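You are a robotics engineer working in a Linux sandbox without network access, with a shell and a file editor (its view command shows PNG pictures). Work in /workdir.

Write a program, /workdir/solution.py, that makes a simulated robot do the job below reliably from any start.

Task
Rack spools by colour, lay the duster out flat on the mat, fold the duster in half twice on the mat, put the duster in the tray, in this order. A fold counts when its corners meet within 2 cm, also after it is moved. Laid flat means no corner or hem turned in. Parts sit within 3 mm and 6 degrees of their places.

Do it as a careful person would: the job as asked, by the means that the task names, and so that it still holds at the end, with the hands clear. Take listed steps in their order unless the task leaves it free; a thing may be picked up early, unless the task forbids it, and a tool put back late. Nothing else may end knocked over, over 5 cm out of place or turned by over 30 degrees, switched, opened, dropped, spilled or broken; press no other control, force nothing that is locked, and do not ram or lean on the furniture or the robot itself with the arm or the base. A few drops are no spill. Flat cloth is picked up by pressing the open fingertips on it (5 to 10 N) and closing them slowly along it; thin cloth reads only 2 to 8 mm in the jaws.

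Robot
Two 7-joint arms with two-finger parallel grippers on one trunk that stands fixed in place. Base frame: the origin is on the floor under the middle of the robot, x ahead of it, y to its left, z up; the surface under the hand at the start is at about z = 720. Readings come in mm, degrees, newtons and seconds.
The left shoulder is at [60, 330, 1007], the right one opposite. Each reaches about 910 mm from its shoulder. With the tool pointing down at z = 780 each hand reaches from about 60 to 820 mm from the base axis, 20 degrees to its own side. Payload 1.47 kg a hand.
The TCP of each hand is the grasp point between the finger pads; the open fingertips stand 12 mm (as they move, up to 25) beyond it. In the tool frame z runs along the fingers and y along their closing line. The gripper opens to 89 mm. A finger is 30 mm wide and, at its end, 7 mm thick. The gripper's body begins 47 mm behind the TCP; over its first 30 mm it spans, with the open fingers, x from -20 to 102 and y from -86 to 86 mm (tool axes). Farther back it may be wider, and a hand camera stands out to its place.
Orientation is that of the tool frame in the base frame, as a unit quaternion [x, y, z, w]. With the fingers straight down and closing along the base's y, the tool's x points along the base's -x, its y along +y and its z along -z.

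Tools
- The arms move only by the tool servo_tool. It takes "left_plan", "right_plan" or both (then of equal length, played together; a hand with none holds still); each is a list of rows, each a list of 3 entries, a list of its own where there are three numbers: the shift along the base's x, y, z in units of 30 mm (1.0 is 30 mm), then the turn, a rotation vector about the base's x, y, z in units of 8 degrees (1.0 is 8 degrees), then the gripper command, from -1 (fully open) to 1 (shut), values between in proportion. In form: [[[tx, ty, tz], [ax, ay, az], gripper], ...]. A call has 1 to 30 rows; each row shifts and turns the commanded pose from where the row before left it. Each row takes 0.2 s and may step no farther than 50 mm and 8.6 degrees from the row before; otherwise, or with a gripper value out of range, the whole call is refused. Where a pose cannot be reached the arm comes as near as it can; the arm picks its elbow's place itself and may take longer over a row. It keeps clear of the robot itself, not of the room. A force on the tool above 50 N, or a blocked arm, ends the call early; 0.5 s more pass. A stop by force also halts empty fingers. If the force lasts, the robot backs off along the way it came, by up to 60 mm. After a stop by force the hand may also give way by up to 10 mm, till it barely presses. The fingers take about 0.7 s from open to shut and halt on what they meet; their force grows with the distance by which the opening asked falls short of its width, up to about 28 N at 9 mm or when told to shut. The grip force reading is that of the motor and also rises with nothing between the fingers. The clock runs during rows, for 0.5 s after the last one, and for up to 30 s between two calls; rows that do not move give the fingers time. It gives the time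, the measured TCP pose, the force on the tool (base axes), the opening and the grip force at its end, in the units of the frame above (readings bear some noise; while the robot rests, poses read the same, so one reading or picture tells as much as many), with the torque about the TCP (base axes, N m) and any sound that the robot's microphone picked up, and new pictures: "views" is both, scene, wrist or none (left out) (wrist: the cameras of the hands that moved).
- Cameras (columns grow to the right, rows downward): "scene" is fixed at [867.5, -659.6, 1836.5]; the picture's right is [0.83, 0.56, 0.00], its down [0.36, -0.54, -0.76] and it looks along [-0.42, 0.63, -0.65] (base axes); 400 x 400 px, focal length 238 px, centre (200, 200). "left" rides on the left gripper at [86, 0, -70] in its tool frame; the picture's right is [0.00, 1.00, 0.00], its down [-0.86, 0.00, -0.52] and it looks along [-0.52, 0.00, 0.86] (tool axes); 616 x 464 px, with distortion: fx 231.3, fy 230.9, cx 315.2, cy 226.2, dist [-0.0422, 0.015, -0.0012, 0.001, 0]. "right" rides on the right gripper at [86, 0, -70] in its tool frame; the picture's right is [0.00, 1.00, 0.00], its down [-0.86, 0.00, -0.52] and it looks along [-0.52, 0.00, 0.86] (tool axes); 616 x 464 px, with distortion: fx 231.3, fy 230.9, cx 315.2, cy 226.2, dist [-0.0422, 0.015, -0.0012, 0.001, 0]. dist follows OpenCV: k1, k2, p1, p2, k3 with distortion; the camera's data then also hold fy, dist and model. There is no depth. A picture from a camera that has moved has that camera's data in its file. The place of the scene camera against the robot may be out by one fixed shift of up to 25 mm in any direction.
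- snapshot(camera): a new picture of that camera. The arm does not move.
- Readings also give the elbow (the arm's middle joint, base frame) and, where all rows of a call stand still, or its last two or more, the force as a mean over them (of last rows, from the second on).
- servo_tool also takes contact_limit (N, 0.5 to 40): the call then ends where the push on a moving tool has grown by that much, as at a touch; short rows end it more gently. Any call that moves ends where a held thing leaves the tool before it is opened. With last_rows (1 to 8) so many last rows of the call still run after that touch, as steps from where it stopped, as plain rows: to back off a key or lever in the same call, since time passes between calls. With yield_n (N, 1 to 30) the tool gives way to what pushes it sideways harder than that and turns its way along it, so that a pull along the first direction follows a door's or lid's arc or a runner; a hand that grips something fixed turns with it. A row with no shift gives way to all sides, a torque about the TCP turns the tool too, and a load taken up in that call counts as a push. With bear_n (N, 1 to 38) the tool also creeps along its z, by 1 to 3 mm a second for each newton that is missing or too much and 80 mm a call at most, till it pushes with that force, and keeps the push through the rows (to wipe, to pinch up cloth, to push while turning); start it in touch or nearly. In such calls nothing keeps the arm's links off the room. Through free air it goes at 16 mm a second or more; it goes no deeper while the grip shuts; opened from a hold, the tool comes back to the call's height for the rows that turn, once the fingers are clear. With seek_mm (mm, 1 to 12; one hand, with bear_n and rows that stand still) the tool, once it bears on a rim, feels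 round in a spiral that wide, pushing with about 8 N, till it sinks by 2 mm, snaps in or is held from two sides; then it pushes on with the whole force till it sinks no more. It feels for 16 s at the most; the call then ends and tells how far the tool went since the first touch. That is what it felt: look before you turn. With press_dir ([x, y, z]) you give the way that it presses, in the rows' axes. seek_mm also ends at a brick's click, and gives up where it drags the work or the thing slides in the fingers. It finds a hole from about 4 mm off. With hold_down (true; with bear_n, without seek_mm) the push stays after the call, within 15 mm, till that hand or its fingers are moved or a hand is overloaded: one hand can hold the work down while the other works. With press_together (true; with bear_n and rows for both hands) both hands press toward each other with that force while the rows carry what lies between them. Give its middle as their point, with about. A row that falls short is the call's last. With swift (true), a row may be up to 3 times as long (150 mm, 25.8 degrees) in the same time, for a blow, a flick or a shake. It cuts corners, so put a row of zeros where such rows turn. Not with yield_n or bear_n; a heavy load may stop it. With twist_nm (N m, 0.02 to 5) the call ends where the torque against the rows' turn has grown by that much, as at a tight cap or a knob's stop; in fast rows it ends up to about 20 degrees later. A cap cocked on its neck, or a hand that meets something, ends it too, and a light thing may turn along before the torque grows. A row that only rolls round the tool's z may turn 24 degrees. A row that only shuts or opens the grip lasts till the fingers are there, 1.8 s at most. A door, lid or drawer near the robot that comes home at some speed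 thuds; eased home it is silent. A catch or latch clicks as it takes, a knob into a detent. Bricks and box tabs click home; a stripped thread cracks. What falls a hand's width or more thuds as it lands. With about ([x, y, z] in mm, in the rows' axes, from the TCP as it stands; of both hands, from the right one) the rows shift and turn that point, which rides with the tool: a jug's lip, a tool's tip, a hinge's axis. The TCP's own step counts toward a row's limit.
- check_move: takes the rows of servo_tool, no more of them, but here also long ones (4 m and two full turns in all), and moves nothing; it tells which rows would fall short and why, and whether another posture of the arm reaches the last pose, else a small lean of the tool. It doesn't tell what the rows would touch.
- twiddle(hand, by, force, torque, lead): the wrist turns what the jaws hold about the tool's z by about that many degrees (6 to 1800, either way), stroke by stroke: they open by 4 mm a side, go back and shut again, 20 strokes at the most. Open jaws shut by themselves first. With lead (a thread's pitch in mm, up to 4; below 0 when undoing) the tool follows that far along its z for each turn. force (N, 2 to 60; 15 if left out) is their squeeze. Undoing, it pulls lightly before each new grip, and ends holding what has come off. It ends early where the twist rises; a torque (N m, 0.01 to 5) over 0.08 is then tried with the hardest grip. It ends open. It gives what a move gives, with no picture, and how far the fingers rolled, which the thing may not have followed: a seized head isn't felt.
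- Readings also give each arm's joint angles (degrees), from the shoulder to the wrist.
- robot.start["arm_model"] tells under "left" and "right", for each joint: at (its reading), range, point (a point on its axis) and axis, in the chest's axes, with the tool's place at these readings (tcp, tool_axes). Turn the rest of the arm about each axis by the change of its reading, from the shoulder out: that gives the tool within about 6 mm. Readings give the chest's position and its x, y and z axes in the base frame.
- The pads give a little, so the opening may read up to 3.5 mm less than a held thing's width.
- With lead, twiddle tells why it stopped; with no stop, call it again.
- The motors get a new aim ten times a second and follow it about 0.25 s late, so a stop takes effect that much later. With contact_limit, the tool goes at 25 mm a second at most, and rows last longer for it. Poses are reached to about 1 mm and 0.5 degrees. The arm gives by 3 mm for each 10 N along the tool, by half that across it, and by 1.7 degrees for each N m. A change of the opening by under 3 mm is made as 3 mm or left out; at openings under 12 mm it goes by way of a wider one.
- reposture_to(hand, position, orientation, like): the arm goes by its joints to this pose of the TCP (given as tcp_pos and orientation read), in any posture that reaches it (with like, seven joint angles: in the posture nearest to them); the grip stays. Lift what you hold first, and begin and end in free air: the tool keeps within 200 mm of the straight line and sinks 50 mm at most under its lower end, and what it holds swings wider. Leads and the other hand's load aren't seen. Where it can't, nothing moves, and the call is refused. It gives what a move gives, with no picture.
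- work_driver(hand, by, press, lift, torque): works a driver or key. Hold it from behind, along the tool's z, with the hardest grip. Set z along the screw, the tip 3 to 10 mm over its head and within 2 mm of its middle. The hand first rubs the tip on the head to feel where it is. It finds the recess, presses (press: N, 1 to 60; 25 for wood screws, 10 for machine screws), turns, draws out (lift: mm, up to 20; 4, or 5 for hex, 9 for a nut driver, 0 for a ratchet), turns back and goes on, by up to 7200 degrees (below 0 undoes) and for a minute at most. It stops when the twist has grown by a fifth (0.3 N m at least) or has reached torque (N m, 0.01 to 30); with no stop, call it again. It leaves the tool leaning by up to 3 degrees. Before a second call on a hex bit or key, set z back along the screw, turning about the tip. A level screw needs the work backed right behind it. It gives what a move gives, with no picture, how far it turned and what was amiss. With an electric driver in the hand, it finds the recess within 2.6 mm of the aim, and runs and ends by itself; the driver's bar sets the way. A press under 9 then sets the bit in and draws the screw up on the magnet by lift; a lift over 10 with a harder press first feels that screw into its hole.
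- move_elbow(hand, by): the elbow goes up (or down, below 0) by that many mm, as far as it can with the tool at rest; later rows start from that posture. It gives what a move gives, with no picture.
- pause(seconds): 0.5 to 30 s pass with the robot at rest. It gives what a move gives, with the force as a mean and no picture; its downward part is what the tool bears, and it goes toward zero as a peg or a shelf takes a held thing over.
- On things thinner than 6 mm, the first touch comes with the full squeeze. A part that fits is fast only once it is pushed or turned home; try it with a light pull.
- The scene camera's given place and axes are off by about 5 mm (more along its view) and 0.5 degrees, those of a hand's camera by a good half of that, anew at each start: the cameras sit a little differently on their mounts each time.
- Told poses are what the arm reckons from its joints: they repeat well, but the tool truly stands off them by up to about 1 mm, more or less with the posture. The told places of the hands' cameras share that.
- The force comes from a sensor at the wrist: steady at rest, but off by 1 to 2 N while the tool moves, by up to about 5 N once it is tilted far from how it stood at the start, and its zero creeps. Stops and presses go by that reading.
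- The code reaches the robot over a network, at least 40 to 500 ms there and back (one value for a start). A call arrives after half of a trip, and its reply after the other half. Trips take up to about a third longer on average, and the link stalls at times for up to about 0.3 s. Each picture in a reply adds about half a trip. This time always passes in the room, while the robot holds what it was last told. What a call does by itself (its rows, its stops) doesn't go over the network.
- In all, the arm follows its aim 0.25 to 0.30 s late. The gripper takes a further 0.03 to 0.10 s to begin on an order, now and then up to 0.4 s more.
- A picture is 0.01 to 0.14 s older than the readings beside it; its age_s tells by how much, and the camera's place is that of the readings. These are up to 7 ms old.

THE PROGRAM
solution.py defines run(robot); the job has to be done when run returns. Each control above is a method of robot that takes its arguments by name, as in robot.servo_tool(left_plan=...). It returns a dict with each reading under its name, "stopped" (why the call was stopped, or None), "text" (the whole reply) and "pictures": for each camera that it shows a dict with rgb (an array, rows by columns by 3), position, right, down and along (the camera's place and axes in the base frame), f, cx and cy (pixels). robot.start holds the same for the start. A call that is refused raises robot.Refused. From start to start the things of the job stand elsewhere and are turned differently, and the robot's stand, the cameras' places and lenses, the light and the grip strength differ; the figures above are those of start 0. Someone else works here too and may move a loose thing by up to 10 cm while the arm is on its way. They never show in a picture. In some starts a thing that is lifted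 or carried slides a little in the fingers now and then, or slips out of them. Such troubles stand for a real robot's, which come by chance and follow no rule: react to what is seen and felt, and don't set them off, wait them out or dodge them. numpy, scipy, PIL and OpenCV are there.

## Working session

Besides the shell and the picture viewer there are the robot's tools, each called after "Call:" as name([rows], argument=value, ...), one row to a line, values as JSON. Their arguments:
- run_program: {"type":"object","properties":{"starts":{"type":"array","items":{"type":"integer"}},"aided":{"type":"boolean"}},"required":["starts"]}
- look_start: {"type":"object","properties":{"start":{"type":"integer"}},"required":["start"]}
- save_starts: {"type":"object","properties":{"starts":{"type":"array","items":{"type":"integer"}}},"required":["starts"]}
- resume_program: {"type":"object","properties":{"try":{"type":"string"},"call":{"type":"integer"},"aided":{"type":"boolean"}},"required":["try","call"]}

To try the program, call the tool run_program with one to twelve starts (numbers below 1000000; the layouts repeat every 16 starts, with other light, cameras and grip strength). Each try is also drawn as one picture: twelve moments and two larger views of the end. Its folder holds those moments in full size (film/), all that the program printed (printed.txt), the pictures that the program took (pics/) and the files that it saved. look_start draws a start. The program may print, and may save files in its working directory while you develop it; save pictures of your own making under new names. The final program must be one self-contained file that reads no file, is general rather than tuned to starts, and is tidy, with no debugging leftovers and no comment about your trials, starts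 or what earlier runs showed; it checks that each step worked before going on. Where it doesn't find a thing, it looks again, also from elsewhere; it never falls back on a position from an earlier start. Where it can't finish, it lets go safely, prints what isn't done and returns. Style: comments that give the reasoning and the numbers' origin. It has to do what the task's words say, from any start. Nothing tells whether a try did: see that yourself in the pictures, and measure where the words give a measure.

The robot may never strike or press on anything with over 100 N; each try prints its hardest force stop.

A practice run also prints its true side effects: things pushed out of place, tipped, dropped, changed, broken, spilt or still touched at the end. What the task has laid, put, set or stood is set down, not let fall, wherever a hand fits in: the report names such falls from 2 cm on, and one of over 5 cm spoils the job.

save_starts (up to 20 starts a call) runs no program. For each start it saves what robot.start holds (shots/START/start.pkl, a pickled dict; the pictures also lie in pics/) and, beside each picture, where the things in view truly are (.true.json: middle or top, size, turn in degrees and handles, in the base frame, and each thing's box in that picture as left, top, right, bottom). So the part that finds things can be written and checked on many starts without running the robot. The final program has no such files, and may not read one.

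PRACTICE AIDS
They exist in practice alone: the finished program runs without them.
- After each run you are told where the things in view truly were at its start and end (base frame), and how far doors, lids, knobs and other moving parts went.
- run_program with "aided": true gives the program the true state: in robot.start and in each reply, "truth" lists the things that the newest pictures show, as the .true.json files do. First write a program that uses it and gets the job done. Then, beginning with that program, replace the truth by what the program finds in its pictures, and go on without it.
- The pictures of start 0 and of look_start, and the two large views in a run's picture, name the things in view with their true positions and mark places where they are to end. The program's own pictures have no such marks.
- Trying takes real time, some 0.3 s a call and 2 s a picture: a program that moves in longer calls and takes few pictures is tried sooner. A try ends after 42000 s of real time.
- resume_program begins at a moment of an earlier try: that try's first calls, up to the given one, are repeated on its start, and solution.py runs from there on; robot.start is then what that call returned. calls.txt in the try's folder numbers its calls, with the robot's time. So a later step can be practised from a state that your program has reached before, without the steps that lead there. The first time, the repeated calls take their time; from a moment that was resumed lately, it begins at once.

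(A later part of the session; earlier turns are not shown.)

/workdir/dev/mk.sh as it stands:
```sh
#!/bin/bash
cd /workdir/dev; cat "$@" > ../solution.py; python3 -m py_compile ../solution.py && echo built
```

```bash
cd /workdir && ls && ls src dev dev/x && cat mk.sh && cat dev/cv.sh && cat src/c_cloth.py
```

```text
__pycache__
dev
mk.sh
pics
runs
shots
solution.py
src
start0
dev:
a_core_081.py
ac.py
ap2.py
apx.py
ax.py
b1.py
b_see_090.py
b_see_096.py
base.py
c_cloth_056.py
c_cloth_065.py
c_cloth_070.py
c_cloth_071.py
c_cloth_072.py
c_cloth_081.py
c_cloth_085.py
c_cloth_086.py
c_cloth_087.py
c_cloth_088.py
c_cloth_089.py
c_cloth_090.py
c_cloth_096.py
c_cloth_099.py
c_cloth_119.py
c_cloth_122.py
c_cloth_126.py
c_cloth_136.py
c_cloth_137.py
ca.py
cr.py
crop.py
cu.py
cv.sh
e1.py
e13.py
e14.py
e15.py
e16.py
e17.py
e18.py
e19.py
e2.py
e20.py
e21.py
e22.py
e3.py
e4.py
e5.py
e6.py
e7.py
e8.py
e9.py
f1s.py
fg.py
first.py
fo.py
g1.py
k.sh
k0.py
kk.sh
km.py
kv.py
lf.py
lg.sh
lp.py
mk.sh
mont.py
nl.py
off.py
ol.py
pk.py
prim.py
r.sh
raw.py
rem.py
res.sh
res2.sh
s.sh
seq.sh
sm.py
t1.py
t2.py
t3.py
t4.py
t5.py
t6.py
t7.py
t8.py
t9.py
tk.py
top.py
tray.py
trl.py
v
vis.py
wc.py
wide.py
x
zoom.py

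dev/x:
a1.py
b1.py
c1.py
c2.py
c3.py
c4.py
c5.py
f1.py
h1.py
k1.py
k2.py
l1.py
p1.py
u1.py
u2.py
u3.py
w1.py
w2.py

src:
_res.py
a_core.py
b_see.py
c_bench.py
c_cloth.py
d_spool.py
r1.py
r10.py
r2.py
r3.py
r4.py
r5.py
r6.py
r7.py
r9.py
z_dev.py
#!/bin/bash
cd /workdir/src; cat a_core.py b_see.py $(ls c_*.py d_*.py e_*.py 2>/dev/null) z_dev.py "$@" > ../solution.py; python3 -m py_compile ../solution.py && echo built
#!/bin/bash
cd /workdir; (echo "VAR = dict($2)"; cat dev/x/$1.py) > /tmp/body.py; dev/res2.sh ${3:-099} /tmp/body.py


# The duster's hems, long and short, as the cameras see them when it lies flat.
HEMS = np.array([291.0, 273.0])

Stroke = namedtuple("Stroke", "start end yaw slant skim", defaults=(V(0, 0), V(0, 0)))


class Duster:
    def __init__(self, arms, mat):
        self.arms, self.mat = arms, V(*mat[:2])
        self.tray, self.hems = None, HEMS
        self.folded, self.relay, self.bias = False, False, True

    def held(self, h):
        return self.arms.asked[h] == 0 and 1.75 < self.arms.gap(h) < 14

    def rise(self, *hands):
        arms = self.arms
        low = [h for h in hands if arms.pos(h)[2] < 825]
        if low:
            arms.move({h: dict(z=835, lean=lean_for(h, V(*arms.pos(h)[:2], 835), base=arms.yaw_lean(h)[1], limit=638)) for h in low})

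    def survey(self, tag=""):
        self.rise(L, R)
        views = []
        for x, z, yaw in ((-55, 1070, 25), (60, 1020, 155)):
            views += look_from(self.arms, {h: (*(self.mat + V(x, 26 + 155 * SIDE[h])), z, yaw * SIDE[h]) for h in HANDS})
        o = Outline(views, self.mat)
        say_cloth("LOOK " + tag, o)  # dev
        return o

    def pinch_aim(self, h, xy, z, yaw, w):
        """Both fingertips must bear, so the hand leans only square to their closing line: to reach, or to lift its camera off the rack."""
        lean = lean_for(h, V(*xy, 750), along=direction(yaw), limit=634)
        leans = [lean - direction(yaw) * more for more in (0, 10, 20)]
        return tips_at(xy, z, yaw, next((a for a in leans if self.arms.room(**tips_at(xy, MAT_Z, yaw, a, w)) > 8), lean), w)

    def can_pinch(self, h, xy, yaw, w):
        """Within reach, with room for the hand and no finger on the tray's rim."""
        aim = self.pinch_aim(h, xy, MAT_Z, yaw, w)
        fingers = from_tray(self.tray, [xy + direction(yaw) * a + direction(yaw + 90) * b for a in (-15, 15) for b in (-w / 2 - 8, 0, w / 2 + 8)])
        return (yaw_room(h, yaw, xy) > 5 and -40 < aim["lean"] @ direction(yaw) < 19 and (fingers.max() < 102 or fingers.min() > 118)
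                and self.arms.room(**aim) > 3 and all(stretch_of(h, aim["p"] + V(0, 0, up), aim["lean"]) < 644 for up in (0, 60)))

    def pinch_yaw(self, h, xy, best, w, slack=24):
        """The yaw nearest to the best one at which the hand can pinch here; None if there is none."""
        yaws = (wind(h, best + off, xy) for off in sorted(range(-slack, slack + 1, 12), key=abs))
        return next((yaw for yaw in yaws if self.can_pinch(h, xy, yaw, w)), None)

    def nip(self, spots, w):
        """spots: hand -> (xy, yaw). Presses the open fingertips on the cloth and shuts them slowly. Gives the hands that caught none."""
        arms = self.arms
        def aims(height):
            return {h: self.pinch_aim(h, xy, MAT_Z + height, yaw, w) for h, (xy, yaw) in spots.items()}
        still = {h: {} for h in spots}
        if any(arms.pos(h)[2] > 800 for h in spots):
            arms.travel(aims(85))
        else:
            arms.move({h: dict(d=V(0, 0, 15)) for h in spots}, {h: dict(w=w) for h in spots}, may_stop=True)
        arms.move(aims(26))
        arms.move(aims(2), step=5, contact_limit=12, may_stop=True)
        for _ in range(3):
            arms.move(still | {"rows": 3}, bear_n=7)
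            arms.move(still, {h: dict(w=min(arms.asked[h], 18)) for h in spots} | {"rows": 3}, {h: dict(w=0) for h in spots}, bear_n=7, may_stop=True)
            if all(arms.gap(h) < 14 for h in spots):
                break
        say(f"pinch w{w}", spots)  # dev
        return [h for h in spots if not self.held(h)]

    def pinch(self, h, xy, best_yaw, w, onward, slack=24):
        """After a miss, tries again a little farther on and wider. Gives the yaw."""
        for k in range(3):
            spot, wide = xy + onward * k, min(w + 5 * k, 84)
            yaw = self.pinch_yaw(h, spot, best_yaw, wide, slack)
            if yaw is None:
                raise Trouble("the hand can't get at the duster")
            if not self.nip({h: (spot, yaw)}, wide):
                return yaw
        raise Trouble("the fingers found no cloth")

    def carry(self, *legs, **options):
        hands = [h for h in HANDS if any(h in leg for leg in legs) and self.arms.asked[h] == 0]
        self.arms.move(*legs, **options)
        if any(self.arms.gap(h) < 0.8 for h in hands):
            raise Trouble("the duster slipped")

    def hold_at(self, h, xy, height, yaw, w=0, swing=0):
        """The aim for the fingertips at this height over the mat, leaning only as far as the reach needs, with any swing that follows."""
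        return tips_at(xy, MAT_Z + height, yaw, lean_for(h, V(*xy + swing, MAT_Z + height + 26)), w)

    def let_go(self, *hands):
        dip = {h: 20 * abs(self.arms.rot(h).as_matrix()[2, 1]) for h in hands}
        self.arms.move({h: dict(w=40, d=V(0, 0, dip[h])) for h in hands} | {"rows": 3}, {h: {} for h in hands},
                       {h: dict(d=V(0, 0, 40 * (self.arms.pos(h)[2] < 900))) for h in hands} | {"step": 15}, may_stop=True)
        self.rise(*hands)

    @staticmethod
    def arc(length):
        """(run, height) points that lay a hanging length down so that its end trails and nothing piles up."""
        return [(length * (np.sin(a) + 0.06 * a), 5 + length * np.cos(a) * (1 - 0.25 * np.sin(2 * a))) for a in np.radians(np.arange(0, 91, 15))]

    def tauten(self, most, back, force=2.5):
        """Draws the hands apart, to the given span at most, until the cloth pulls; then gives some slack again. Gives the taut span."""
        arms = self.arms
        apart = (arms.tips(L) - arms.tips(R)) * [1, 1, 0]
        u, more = unit(apart), max(most - norm(apart), 20)
        self.carry({h: dict(d=u * SIDE[h] * more / 2) for h in HANDS} | {"step": 2.5}, contact_limit=force, may_stop=True)
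        say("taut", HANDS)  # dev
        self.carry({h: dict(d=-u * SIDE[h] * back / 2) for h in HANDS})
        return norm((arms.tips(L) - arms.tips(R))[:2]) + back

    def glance(self, h, tag=""):
        """The outline as one hand sees it while the other keeps hold."""
        self.rise(h)
        o = Outline(look_from(self.arms, {h: (*(self.mat + V(-70, 70 * SIDE[h])), 1030, 0)}), self.mat)
        say_cloth(tag, o)  # dev
        return o

    def drag(self, strokes):
        """strokes: hand -> Stroke. Shut fingertips press lightly and take the top layer along; they slip once it is taut."""
        arms = self.arms

        def aim(h, height):
            s = strokes[h]
            farthest = max((s.start - s.slant * 25, s.end + s.skim), key=lambda q: norm(q - SHOULDER[h][:2]))
            lean = lean_for(h, V(*farthest, 750), limit=630)
            edge = direction(s.yaw) * np.clip(2 * lean @ direction(s.yaw), -13, 13)
            return tips_at(s.start + edge - s.slant * min(height, 25), MAT_Z + height, s.yaw, lean, 0)
        still = {h: {} for h in strokes}
        arms.travel({h: aim(h, 90) for h in strokes})
        arms.move({h: aim(h, 25) for h in strokes})
        arms.move({h: aim(h, 2) for h in strokes}, step=5, contact_limit=12, may_stop=True)
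        arms.move(still | {"rows": 3}, bear_n=3)
        arms.move({h: dict(d=V(*(s.end - s.start), 0)) for h, s in strokes.items()}, step=5, bear_n=3, contact_limit=15, may_stop=True)
        say("drag", strokes)  # dev
        if any(norm(s.skim) for s in strokes.values()):
            arms.move({h: dict(d=V(0, 0, 4)) for h in strokes}, still, {h: dict(d=V(*s.skim, 0)) for h, s in strokes.items()}, still,
                      {h: dict(d=V(0, 0, -3)) for h in strokes}, step=5, may_stop=True)
            arms.move(still | {"rows": 4}, bear_n=7)
        arms.move({h: dict(d=V(0, 0, 90)) for h in strokes})

    def park(self, h):
        self.rise(h)
        p = V(self.mat[0] - 120, SIDE[h] * max(SIDE[h] * self.mat[1] + 400, 250), 1000)
        self.arms.travel({h: dict(p=p, yaw=90 * SIDE[h], lean=(0, 0), w=OPEN)})
        self.arms.tidy(h)

    def search(self):
        """Finds the duster anywhere on the bench, and gives its outline from straight above."""
        self.park(R)
        self.rise(L)
        try:
            self.tray = find_tray(self.arms, self.mat)
        except Trouble:
            if self.tray is None:
                raise
        for place in ((-60, 180), (-60, -50), (-60, 400), (80, 120)):
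            try:
                o = Outline([look_down(self.arms, self.mat + place, 1100)], self.mat, TABLE_Z + 2)
                for back, z in ((0, 930), (40, 1030), (80, 1110))[int(o.area > 30000):]:
                    o = Outline([look_down(self.arms, o.centre - V(0, back), z)], self.mat, TABLE_Z + 2)
                    if o.whole:
                        break
                say_cloth("found", o)  # dev
                return o
            except Trouble:
                pass
        raise Trouble("the duster is not in sight")

    def corner_yaw(self, tip, inward):
        """The left hand's yaw for a pinch that closes across this corner; None if it can't get there."""
        return self.pinch_yaw(L, tip + inward * 21, heading(inward), 50)

    def take_tip(self, h, tip, inward):
        self.pinch(h, tip + inward * 21, heading(inward), 40, inward * 6)

    def take_hold(self, o):
        """The left hand takes a corner or, where none lies free, the top layer. True if it is a corner."""
        def cost(c):
            wrong = o.area > 0.6 * HEMS.prod() and ((c - o.centre).prod() > 0) != self.bias
            return 100 * wrong + 500 * (self.corner_yaw(c, o.wedge(c, 26)[0]) is None)
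        tip, inward = o.best_corner(cost)
        say(f"corner {tip.round()} out {heading(-inward):.0f}")  # dev
        if not self.folded and self.corner_yaw(tip, inward) is not None:
            self.take_tip(L, *self.draw_out(tip, inward))
            return True
        tip = o.corners()[0]
        inward = unit(o.centre - tip)
        self.pinch(L, tip + inward * 50 if self.folded else o.centre, heading(inward), 56, inward * 8, 180)
        self.folded = False
        return False

    def draw_out(self, tip, inward):
        """Slides a corner clear of the heap, so that the pinch takes no other layer with it. Gives the corner anew."""
        end = tip - inward * 45
        if from_tray(self.tray, end) < 135 or not all(end - self.mat > (-215, -160)) or end[0] > self.mat[0] + 200:
            return tip, inward
        self.drag({L: Stroke(tip + inward * 14, end, self.corner_yaw(tip, inward))})
        o = Outline([look_down(self.arms, tip, 930)], self.mat, TABLE_Z + 2)
        tip = o.sharpen(max(o.rim, key=lambda c: -c @ inward - 0.3 * norm(c - end)))
        return tip, o.wedge(tip, 26)[0]

    def shake(self, hands, *ways):
        """Shakes out the folds that lock each other in the hanging cloth: quick jerks, then swings at its own pace of 0.8 s."""
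        jerks, swings = (70, -140, 140, -140, 140, -140, 70), (70, -70, -70, 70) * 3
        steps = [way * s for way in ways for s in jerks] + [ways[0] * s for s in swings]
        self.carry(*[{h: dict(d=V(*d, 0)) for h in hands} for d in steps], step=149, swift=True)
        self.carry({h: {} for h in hands} | {"rows": 8})

    def trail(self):
        """Hangs the duster from the left hand and trails it over the mat; gives the far tip, which then is a corner, and the way in."""
        arms, mat = self.arms, self.mat
        hang = V(470, mat[1] + 20)
        self.carry({L: dict(d=V(0, 0, 48)), "step": 20}, {L: self.hold_at(L, arms.tips(L)[:2] * 0.6 + hang * 0.4, 300, arms.yaw_lean(L)[0])},
                   {L: self.hold_at(L, hang, 430, 270, swing=V(70, -70))})
        self.shake([L], V(1, 0), V(0, 1))
        start = mat + V(-70, -100)
        self.carry({L: self.hold_at(L, start, 400, 270)}, *[{L: self.hold_at(L, start + V(0, run), height, 270)} for run, height in self.arc(350)], step=30)
        o = self.glance(R, "trail")
        held = arms.tips(L)[:2]
        tip = max(o.polygon, key=lambda c: norm(c - held) - 0.3 * max(o.wedge(c, 25)[1], 100))
        say(f"tip {tip.round()} angle {o.wedge(tip)[1]:.0f} length {norm(tip - held):.0f}")  # dev
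        return tip, o.wedge(tip)[0]

    def double(self, o):
        """Takes two opposite corners, draws them apart and lays the duster down as a triangle; the left hand keeps hold."""
        arms, mat = self.arms, self.mat
        tries, swapped, least = 2 * self.take_hold(o), False, 378

        def both(x, height, swing=0):
            return {h: self.hold_at(h, mat + V(x, 35 + SIDE[h] * (span - 25) / 2), height, 270 if h == L else -90, swing=swing) for h in HANDS}
        for _ in range(8):
            self.park(R)
            tip, inward = self.trail()
            if not tries or norm(tip - arms.tips(L)[:2]) < (205 if swapped else 300):
                self.let_go(L)
                self.park(R)
                self.take_tip(L, tip, inward)
                tries, swapped = 2, True
                continue
            self.pinch(R, tip + inward * 22, heading(-inward), 56, inward * 8)
            span = norm((arms.tips(L) - arms.tips(R))[:2]) + 10
            self.carry({h: dict(d=V(0, -SIDE[h] * 7, 40)) for h in HANDS} | {"step": 20}, both(min(520 - mat[0], 0), 250, V(60, 0)), step=30)
            for force in (2.5, 5):
                span = self.tauten(400, 25, force)
                say(f"span {span:.0f}")  # dev
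                self.shake(HANDS, V(1, 0))
                if span > least:
                    self.bias = span > 383
                    far = min(80, 680 - mat[0])
                    self.carry(both(far + 40, 260), *[both(far - run, height) for run, height in self.arc(195)], step=30)
< truncated lines 406-465 >
...e(right)[0])
        self.take_across(o, left)

    def unpinch(self, *hands):
        """Opens the fingers while they press down, so that they draw the pinched ridge flat again."""
        self.arms.move({h: {} for h in hands} | {"rows": 3}, bear_n=5)
        self.arms.move(*[{h: dict(w=w, d=V(0, 0, -2.25)) for h in hands} | {"rows": rows} for w, rows in ((36, 4), (50, 3))], may_stop=True)
        say("unpinch", HANDS)  # dev
        self.arms.move({h: dict(d=V(0, 0, 90)) for h in hands}, may_stop=True)

    def stroke(self, corner, tip, inward, shift, depth=10, under=False):
        """The stroke that takes a corner's tip by this shift, as an entry for drag."""
        h, start = R if corner < 2 else L, tip + inward * (depth + 4 * under)
        end = self.mat + np.clip(start + shift - inward * 10 * under - self.mat, (-170, -160), 168)
        return {h: Stroke(start, end, wind(h, heading(inward) + (90 if corner % 2 else -90), start), inward * under)}

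    def bend_back(self, h, tip, inward):
        """Clamps a standing tip, peels its corner up and bends the tip the other way."""
        arms = self.arms
        turn = wrap(-90 * SIDE[h] - heading(inward))

        def at(run, height, part, w=0):
            xy, yaw = tip + inward * run, 180 * SIDE[h] - turn * (1 - part)
            lean = lean_for(h, V(*xy, MAT_Z + height + 26), direction(yaw), direction(heading(inward) + turn * part) * 68 * part, 634)
            return {h: tips_at(xy + direction(yaw) * np.clip(lean @ direction(yaw), -7, 7), MAT_Z + height, yaw, lean, w)}
        arms.travel(at(0, 85, 0, 36))
        arms.move(at(0, 25, 0, 36))
        arms.move(at(0, 3.2, 0, 36), at(0, 3.2, 0) | {"rows": 4}, {h: {}, "rows": 3}, step=8)
        say("clamp", [h])  # dev
        if arms.gap(h) > 0.6:
            peel = [at(120 * (1 - np.cos(np.radians(a))), 3 + 105 * np.sin(np.radians(a)), a / 90) for a in range(15, 91, 15)]
            arms.move(*peel, {h: {}, "rows": 2}, *peel[-2::-1], at(-4, 14, 0), step=15, turn=6, may_stop=True)
        arms.move({h: dict(w=30)}, {h: {}}, {h: dict(d=V(0, 0, 90))}, may_stop=True)

    def smooth(self):
        """Works on the corners until the duster lies flat in the mat's middle. Gives its corners."""
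        done, faults, bent, turned, under, rolled = [], [], [0] * 4, [0] * 4, {2}, 2
        for k in range(16):
            o = self.survey(f"smooth {k}")
            if o.area < 0.55 * HEMS.prod():
                break
            (q, gaps, dents), tips = o.frame(), o.tips()
            lifts, angles = V(*map(o.lift, tips)), [o.wedge(tip, 16)[1] for tip in tips]
            sides = np.linalg.norm(q - np.roll(q, -1, 0), axis=1)
            hems = HEMS if sides[0] + sides[2] > sides[1] + sides[3] else HEMS[::-1]
            home = self.mat + V(0, 160 - hems[1] / 2) + SQUARE * (hems / 2 + 2)
            off, skew = home.mean(0) - o.centre, norm(q[2] - q[0]) - norm(q[3] - q[1])
            placed = abs(q - self.mat).max() < 178 and q[:, 1].min() > self.mat[1] - 150
            lack = np.tile(hems, 2) - sides
            fault = max(dents.max(), gaps.max() - 2, lack.max() / 2, lifts.max() - 7, abs(skew) / 2.4)
            say(f"sides {sides.round()} dent {dents.round()} gaps {gaps.round()} lifts {lifts.round()} angles {np.round(angles)} skew {skew:.0f} off {off.round()} fault {fault:.1f}")  # dev
            if placed and fault < np.clip(3.5 + 0.5 * k, 5, 8):
                self.hems = hems
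                return q
            faults.append(fault)
            if k > 8 and min(faults[-6:]) > 0.8 * min(faults[:-6]):
                break
            axes = unit(V(np.sum(SQUARE * hems * tips), np.sum((SQUARE * hems)[:, ::-1] * (-1, 1) * tips)))
            axes = np.array([axes, perp(axes)])
            nearly = o.area > 0.92 * HEMS.prod()
            standing = [i for i in range(4) if nearly and lifts[i] + gaps[i] / 2 > 12 and lifts[i] > 7 and gaps[i] < 20 and bent[i] < 2]
            blunt = [i for i in range(4) if gaps[i] > 12 and (angles[i] > 150 or angles[i] > 118 and nearly)]
            if rolled is None and standing and fault < 20:
                i = max(standing, key=lambda i: lifts[i])
                bent[i] += 1
                say(f"pair bend{i}")  # dev
                self.bend_back(R if i < 2 else L, tips[i], -unit(SQUARE[i] @ axes))
            elif rolled is None and blunt:
                rolled = i = blunt[k % len(blunt)]
                inward, on_top = -unit(SQUARE[i] @ axes), (gaps[i] > 25 or lifts[i] > 5) != turned[i] % 2
                under.add(i)
                turned[i] += 1
                say(f"pair {'sweep' if on_top else 'roll'}{i}")  # dev
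                if on_top:
                    self.drag(self.stroke(i, tips[i], inward, -inward * min(1.6 * gaps[i], 100), min(0.7 * gaps[i], 45)))
                else:
                    self.drag(self.stroke(i, q[i] + inward * gaps[i], inward, inward * np.clip(2 * gaps[i] + 5, 32, 70), 25))
            else:
                moves = (np.maximum(hems / 2 + 4 - SQUARE * ((tips - tips.mean(0)) @ axes.T), 0) * SQUARE) @ axes
                need = np.linalg.norm(moves, axis=1) + 500 * (np.arange(4) == rolled)
                pair = max(((0, 2), (1, 3)), key=lambda p: need[list(p)].sum() * (0.5 if [p] == done[-1:] else 1))
                if (norm(off) > 45 or (not placed and fault < 8)) and rolled is None and set(done[-2:]) != {(0, 3), (1, 2)}:
                    pair, moves = next(p for p in ((0, 3), (1, 2))[::1 if off[0] < 0 else -1] if [p] != done[-1:]), home - tips
                done.append(pair)
                say("pair " + "".join(f"{i}" + "un" * (i in under) for i in pair))  # dev
                depths = 10 - 7 * (gaps > 12) * (done.count(pair) % 2 == 0)
                first, second = (self.stroke(i, tips[i], o.wedge(tips[i], 26)[0], moves[i], depths[i], i in under) for i in pair)
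                self.drag(first | second)
                rolled = None
        raise Trouble("the duster does not come flat")

    def sweep_off(self, h, way, below=0):
        """Lets go of a crease and slides off it, so that the fingers take no cloth up with them."""
        xy, yaw = self.arms.tips(h)[:2], self.arms.yaw_lean(h)[0]
        path = (0, 14), (16, 14), (23, 9), (27, 4), (27, 4), (27, 88)
        self.arms.move({h: dict(w=30)}, {h: {}}, *[{h: self.hold_at(h, xy + way * run, below + height, yaw, 30)} for run, height in path], step=12, may_stop=True)

    def take_middles(self, q):
        """Pinches the middles of the side hems. A miss may have dragged the hem, so that hand looks again."""
        missed, across = HANDS, perp(unit(q[1] - q[0] + q[2] - q[3]))
        for k in range(3):
            spots = {}
            for h in missed:
                if k:
                    self.let_go(h)
                near, far = (self.glance(h, "missed").corners() if k else q)[[3, 2] if h == L else [0, 1]]
                xy = (near + far) / 2 - across * SIDE[h] * 14
                spots[h] = xy, wind(h, heading(across * SIDE[h]), xy)
            missed = self.nip(spots, round(self.hems[0] / 6) + 5 * k)
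            if not missed:
                return
        raise Trouble("the fingers do not catch a hem")

    def fold_once(self, q):
        arms = self.arms
        self.take_middles(q)
        self.folded, self.relay = True, False
        half = self.hems[0] / 2 + 2.5
        span = norm((arms.tips(L) - arms.tips(R))[:2])
        aside = SHOULDER[L][1] - self.mat[1] - 33 + span / 2
        crease = np.clip(SHOULDER[L][0] + np.sqrt(max(750 ** 2 - aside ** 2, 0)) - self.mat[0], -10, 29)
        start = max(crease - half - 76, -222)

        def both(run, height):
            return {h: self.hold_at(h, self.mat + V(start + run, 33 + SIDE[h] * span / 2), height, 90 * SIDE[h]) for h in HANDS}
        self.carry({h: dict(d=V(0, 0, 50)) for h in HANDS}, {h: self.hold_at(h, arms.tips(h)[:2], half + 5, arms.yaw_lean(h)[0]) for h in HANDS},
                   both(0, half + 5), {h: {} for h in HANDS} | {"rows": 5}, step=20)
        angles = np.radians(np.arange(15, 91, 15))
        self.carry(*[both((half - 23) * np.sin(a) + 25 * a, 8 + (half - 23) * np.cos(a)) for a in angles], both(crease - start, 8) | {"step": 15}, step=20)
        peek("fold 1 held")  # dev
        self.sweep_off(R, V(1, 0))
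        o = self.glance(R, "fold 1")
        q = o.corners()
        near = o.rim[o.rim[:, 0] < o.rim[:, 0].min() + 95]
        (edge, right), left = near.min(0), near[:, 1].max()
        notch = max(np.linalg.norm(near - (edge, y), axis=1).min() for y in (right, left))
        depth = np.ptp(o.rim[abs(o.rim[:, 1] - right - 45) < 15, 0])
        say(f"width {left - right:.0f} depth {depth:.0f} right {notch:.0f}")  # dev
        if notch > 12 or abs(left - right - 6 - self.hems[1]) > 9 or abs(depth - 2 - half) > 8:
            raise Trouble("the first fold is askew")
        return q[0], q[3]

    def fold_again(self, right, left):
        arms = self.arms
        v = unit(left - right)
        u = -perp(v)
        grip, yaw = arms.tips(L)[:2], arms.yaw_lean(L)[0]
        radius = (grip - (left + right) / 2) @ v + 2.5
        beyond = 0.5 - 0.25 * norm(lean_for(L, V(*grip - 2 * radius * v, MAT_Z + 34)))
        say(f"* u {beyond:.1f}")  # dev
        turn = []
        for deg in range(15, 181, 15):
            c, s = direction(deg)
            xy = grip + v * radius * (c - 1) + u * (beyond * deg / 180 - radius * s * np.cos(np.radians(25)))
            turn.append({L: self.hold_at(L, xy, 8 + radius * s * np.sin(np.radians(25)), yaw + deg)})
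        self.park(R)
        self.carry(*turn, step=20, turn=6)
        peek("packet turned")  # dev
        self.sweep_off(L, u, 2)
        return right + (u + v) * 70

    def packet(self, xy):
        """Looks at the twice folded duster about this spot."""
        self.rise(L)
        o = Outline([look_down(self.arms, xy, 950)], self.mat, MAT_Z + 4)
        if norm(o.centre - xy) > 45:
            o = Outline([look_down(self.arms, o.centre, 950)], self.mat, MAT_Z + 4)
        say_cloth(f"packet {o.area / (HEMS.prod() / 4):.2f}", o)  # dev
        if not 0.86 < o.area / (HEMS.prod() / 4) < 1.14:
            raise Trouble("the duster is not folded in four")
        short, size = o.layers()
        over = size - self.hems[::-1] / 2
        tip = o.corners()[0]
        both = Outline(o.views + look_from(self.arms, {L: (*(tip + unit(o.centre - tip) * 130), 880, 225)}), self.mat, MAT_Z + 1.5)
        say(f"layers {short} over {over.round(1)} high {both.lift(tip):.0f}")  # dev
        return o, short, over, both.lift(tip)

    def pat(self, xy, yaw):
        """Presses down the ridge that the pinch has left."""
        self.arms.travel({L: self.pinch_aim(L, xy, MAT_Z + 70, yaw, 0)})
        self.arms.move({L: self.pinch_aim(L, xy, MAT_Z + 10, yaw, 0)}, step=10)
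        self.arms.move({L: {}, "rows": 8}, bear_n=8)
        self.arms.move({L: dict(d=V(0, 0, 90))})

    def even(self, o, short):
        """Strokes the packet's top layer out to the corners below it, and irons its tip."""
        q = o.corners()
        u, v = unit(q[1] - q[0]), unit(q[3] - q[0])
        shift = -(short[0] + 2) * v - short[1] * u
        start = q[0] - shift + (u + v) * 24
        self.drag({L: Stroke(start, start + shift, wind(L, heading(u + v) + 90, start), skim=-(u + v) * 18)})

    def carry_to_tray(self, o):
        """Gives where the packet then lies."""
        arms, q = self.arms, o.corners()
        way, axes = unit(q[2] - q[0]), np.array([direction(self.tray[2]), direction(self.tray[2] + 90)])
        spot = q[2] - way * VAR.get("depth", 4)
        yaw = self.pinch(L, spot, heading(-way), VAR.get("w", 50), -way * 3, 12)
        peek('packet pinched')  # dev
        route = [(self.tray[:2] + V(x, y) @ axes, height, roll) for x, y, height, roll in ((-30, -130, 40, 35), (15, 30, 40, 35), (25, 76, 16, 14), (66, 62, 5, 0))]
        route = [(spot + way * 25, 35, 10)] + [stop for stop in route[:2] if stop[0][1] > spot[1] + 30] + route[2:]
        try:
            self.carry(*[{L: tips_at(xy, MAT_Z + height, yaw, lean_for(L, V(*xy, 750 + height), base=perp(way) * roll, limit=634), 0)}
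                         for xy, height, roll in route], step=10)
        except Trouble:
            xy = arms.tips(L)[:2] - way * 80
            self.let_go(L)
            return xy
        peek('packet carried')  # dev
        self.let_go(L)
        peek('packet released')  # dev
        if self.can_pinch(L, route[-1][0] - way * 10, yaw, 0):
            self.pat(route[-1][0] - way * 10, yaw)
        return self.tray[:2]

    def stow(self, xy):
        strokes = 2
        for _ in range(7):
            self.tray = find_tray(self.arms, self.mat)
            o, short, over, high = self.packet(xy)
            xy, stowed = o.centre, from_tray(self.tray, o.rim).max() < 108
            say(f"stowed {stowed}")  # dev
            if norm(short) > 9 and strokes and not stowed:
                strokes -= 1
                self.even(o, short)
            elif norm([*short, high]) > 18 or not -3 < over[0] < 9 or over[1] > 11.5:
                raise Trouble("the corners do not meet")
            elif stowed:
                return
            else:
                xy, strokes = self.carry_to_tray(o), 2
        raise Trouble("the duster does not go into the tray")

    def put_aside(self):
        """After trouble: lowers what the hands still hold onto the mat, lets go, and brings both hands up."""
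        arms = self.arms
        high = [h for h in HANDS if arms.asked[h] == 0 and arms.gap(h) > 0.8 and arms.tips(h)[2] > MAT_Z + 25]
        low = [h for h in HANDS if arms.pos(h)[2] < 825 or arms.asked[h] == 0]
        with suppress(Trouble):
            if high:
                arms.move({h: self.hold_at(h, self.mat + V(-50, 20 + 120 * SIDE[h]), 15, arms.yaw_lean(h)[0]) for h in high}, step=20, may_stop=True)
        with suppress(Trouble):
            if low:
                self.let_go(*low)
        arms.withdraw()

    def fold_and_stow(self, attempts=10):
        """True once the duster is seen folded in the tray. After any trouble it starts anew from how the duster then lies."""
        for attempt in range(attempts):
            try:
                o = self.search()
                relay, self.relay = self.relay and o.area > 0.8 * HEMS.prod(), False
                if relay:
                    say("* relay")  # dev
                    self.take_far_corners(o)
                else:
                    self.double(o)
                    self.take_apex()
                    self.relay = self.bias
                self.spread()
                q = self.smooth()
                say("FLAT")  # dev
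                self.stow(self.fold_again(*self.fold_once(q)))
                return True
            except Trouble as trouble:
                say("TROUBLE " + str(trouble), HANDS)  # dev
                self.put_aside()
        return False
```

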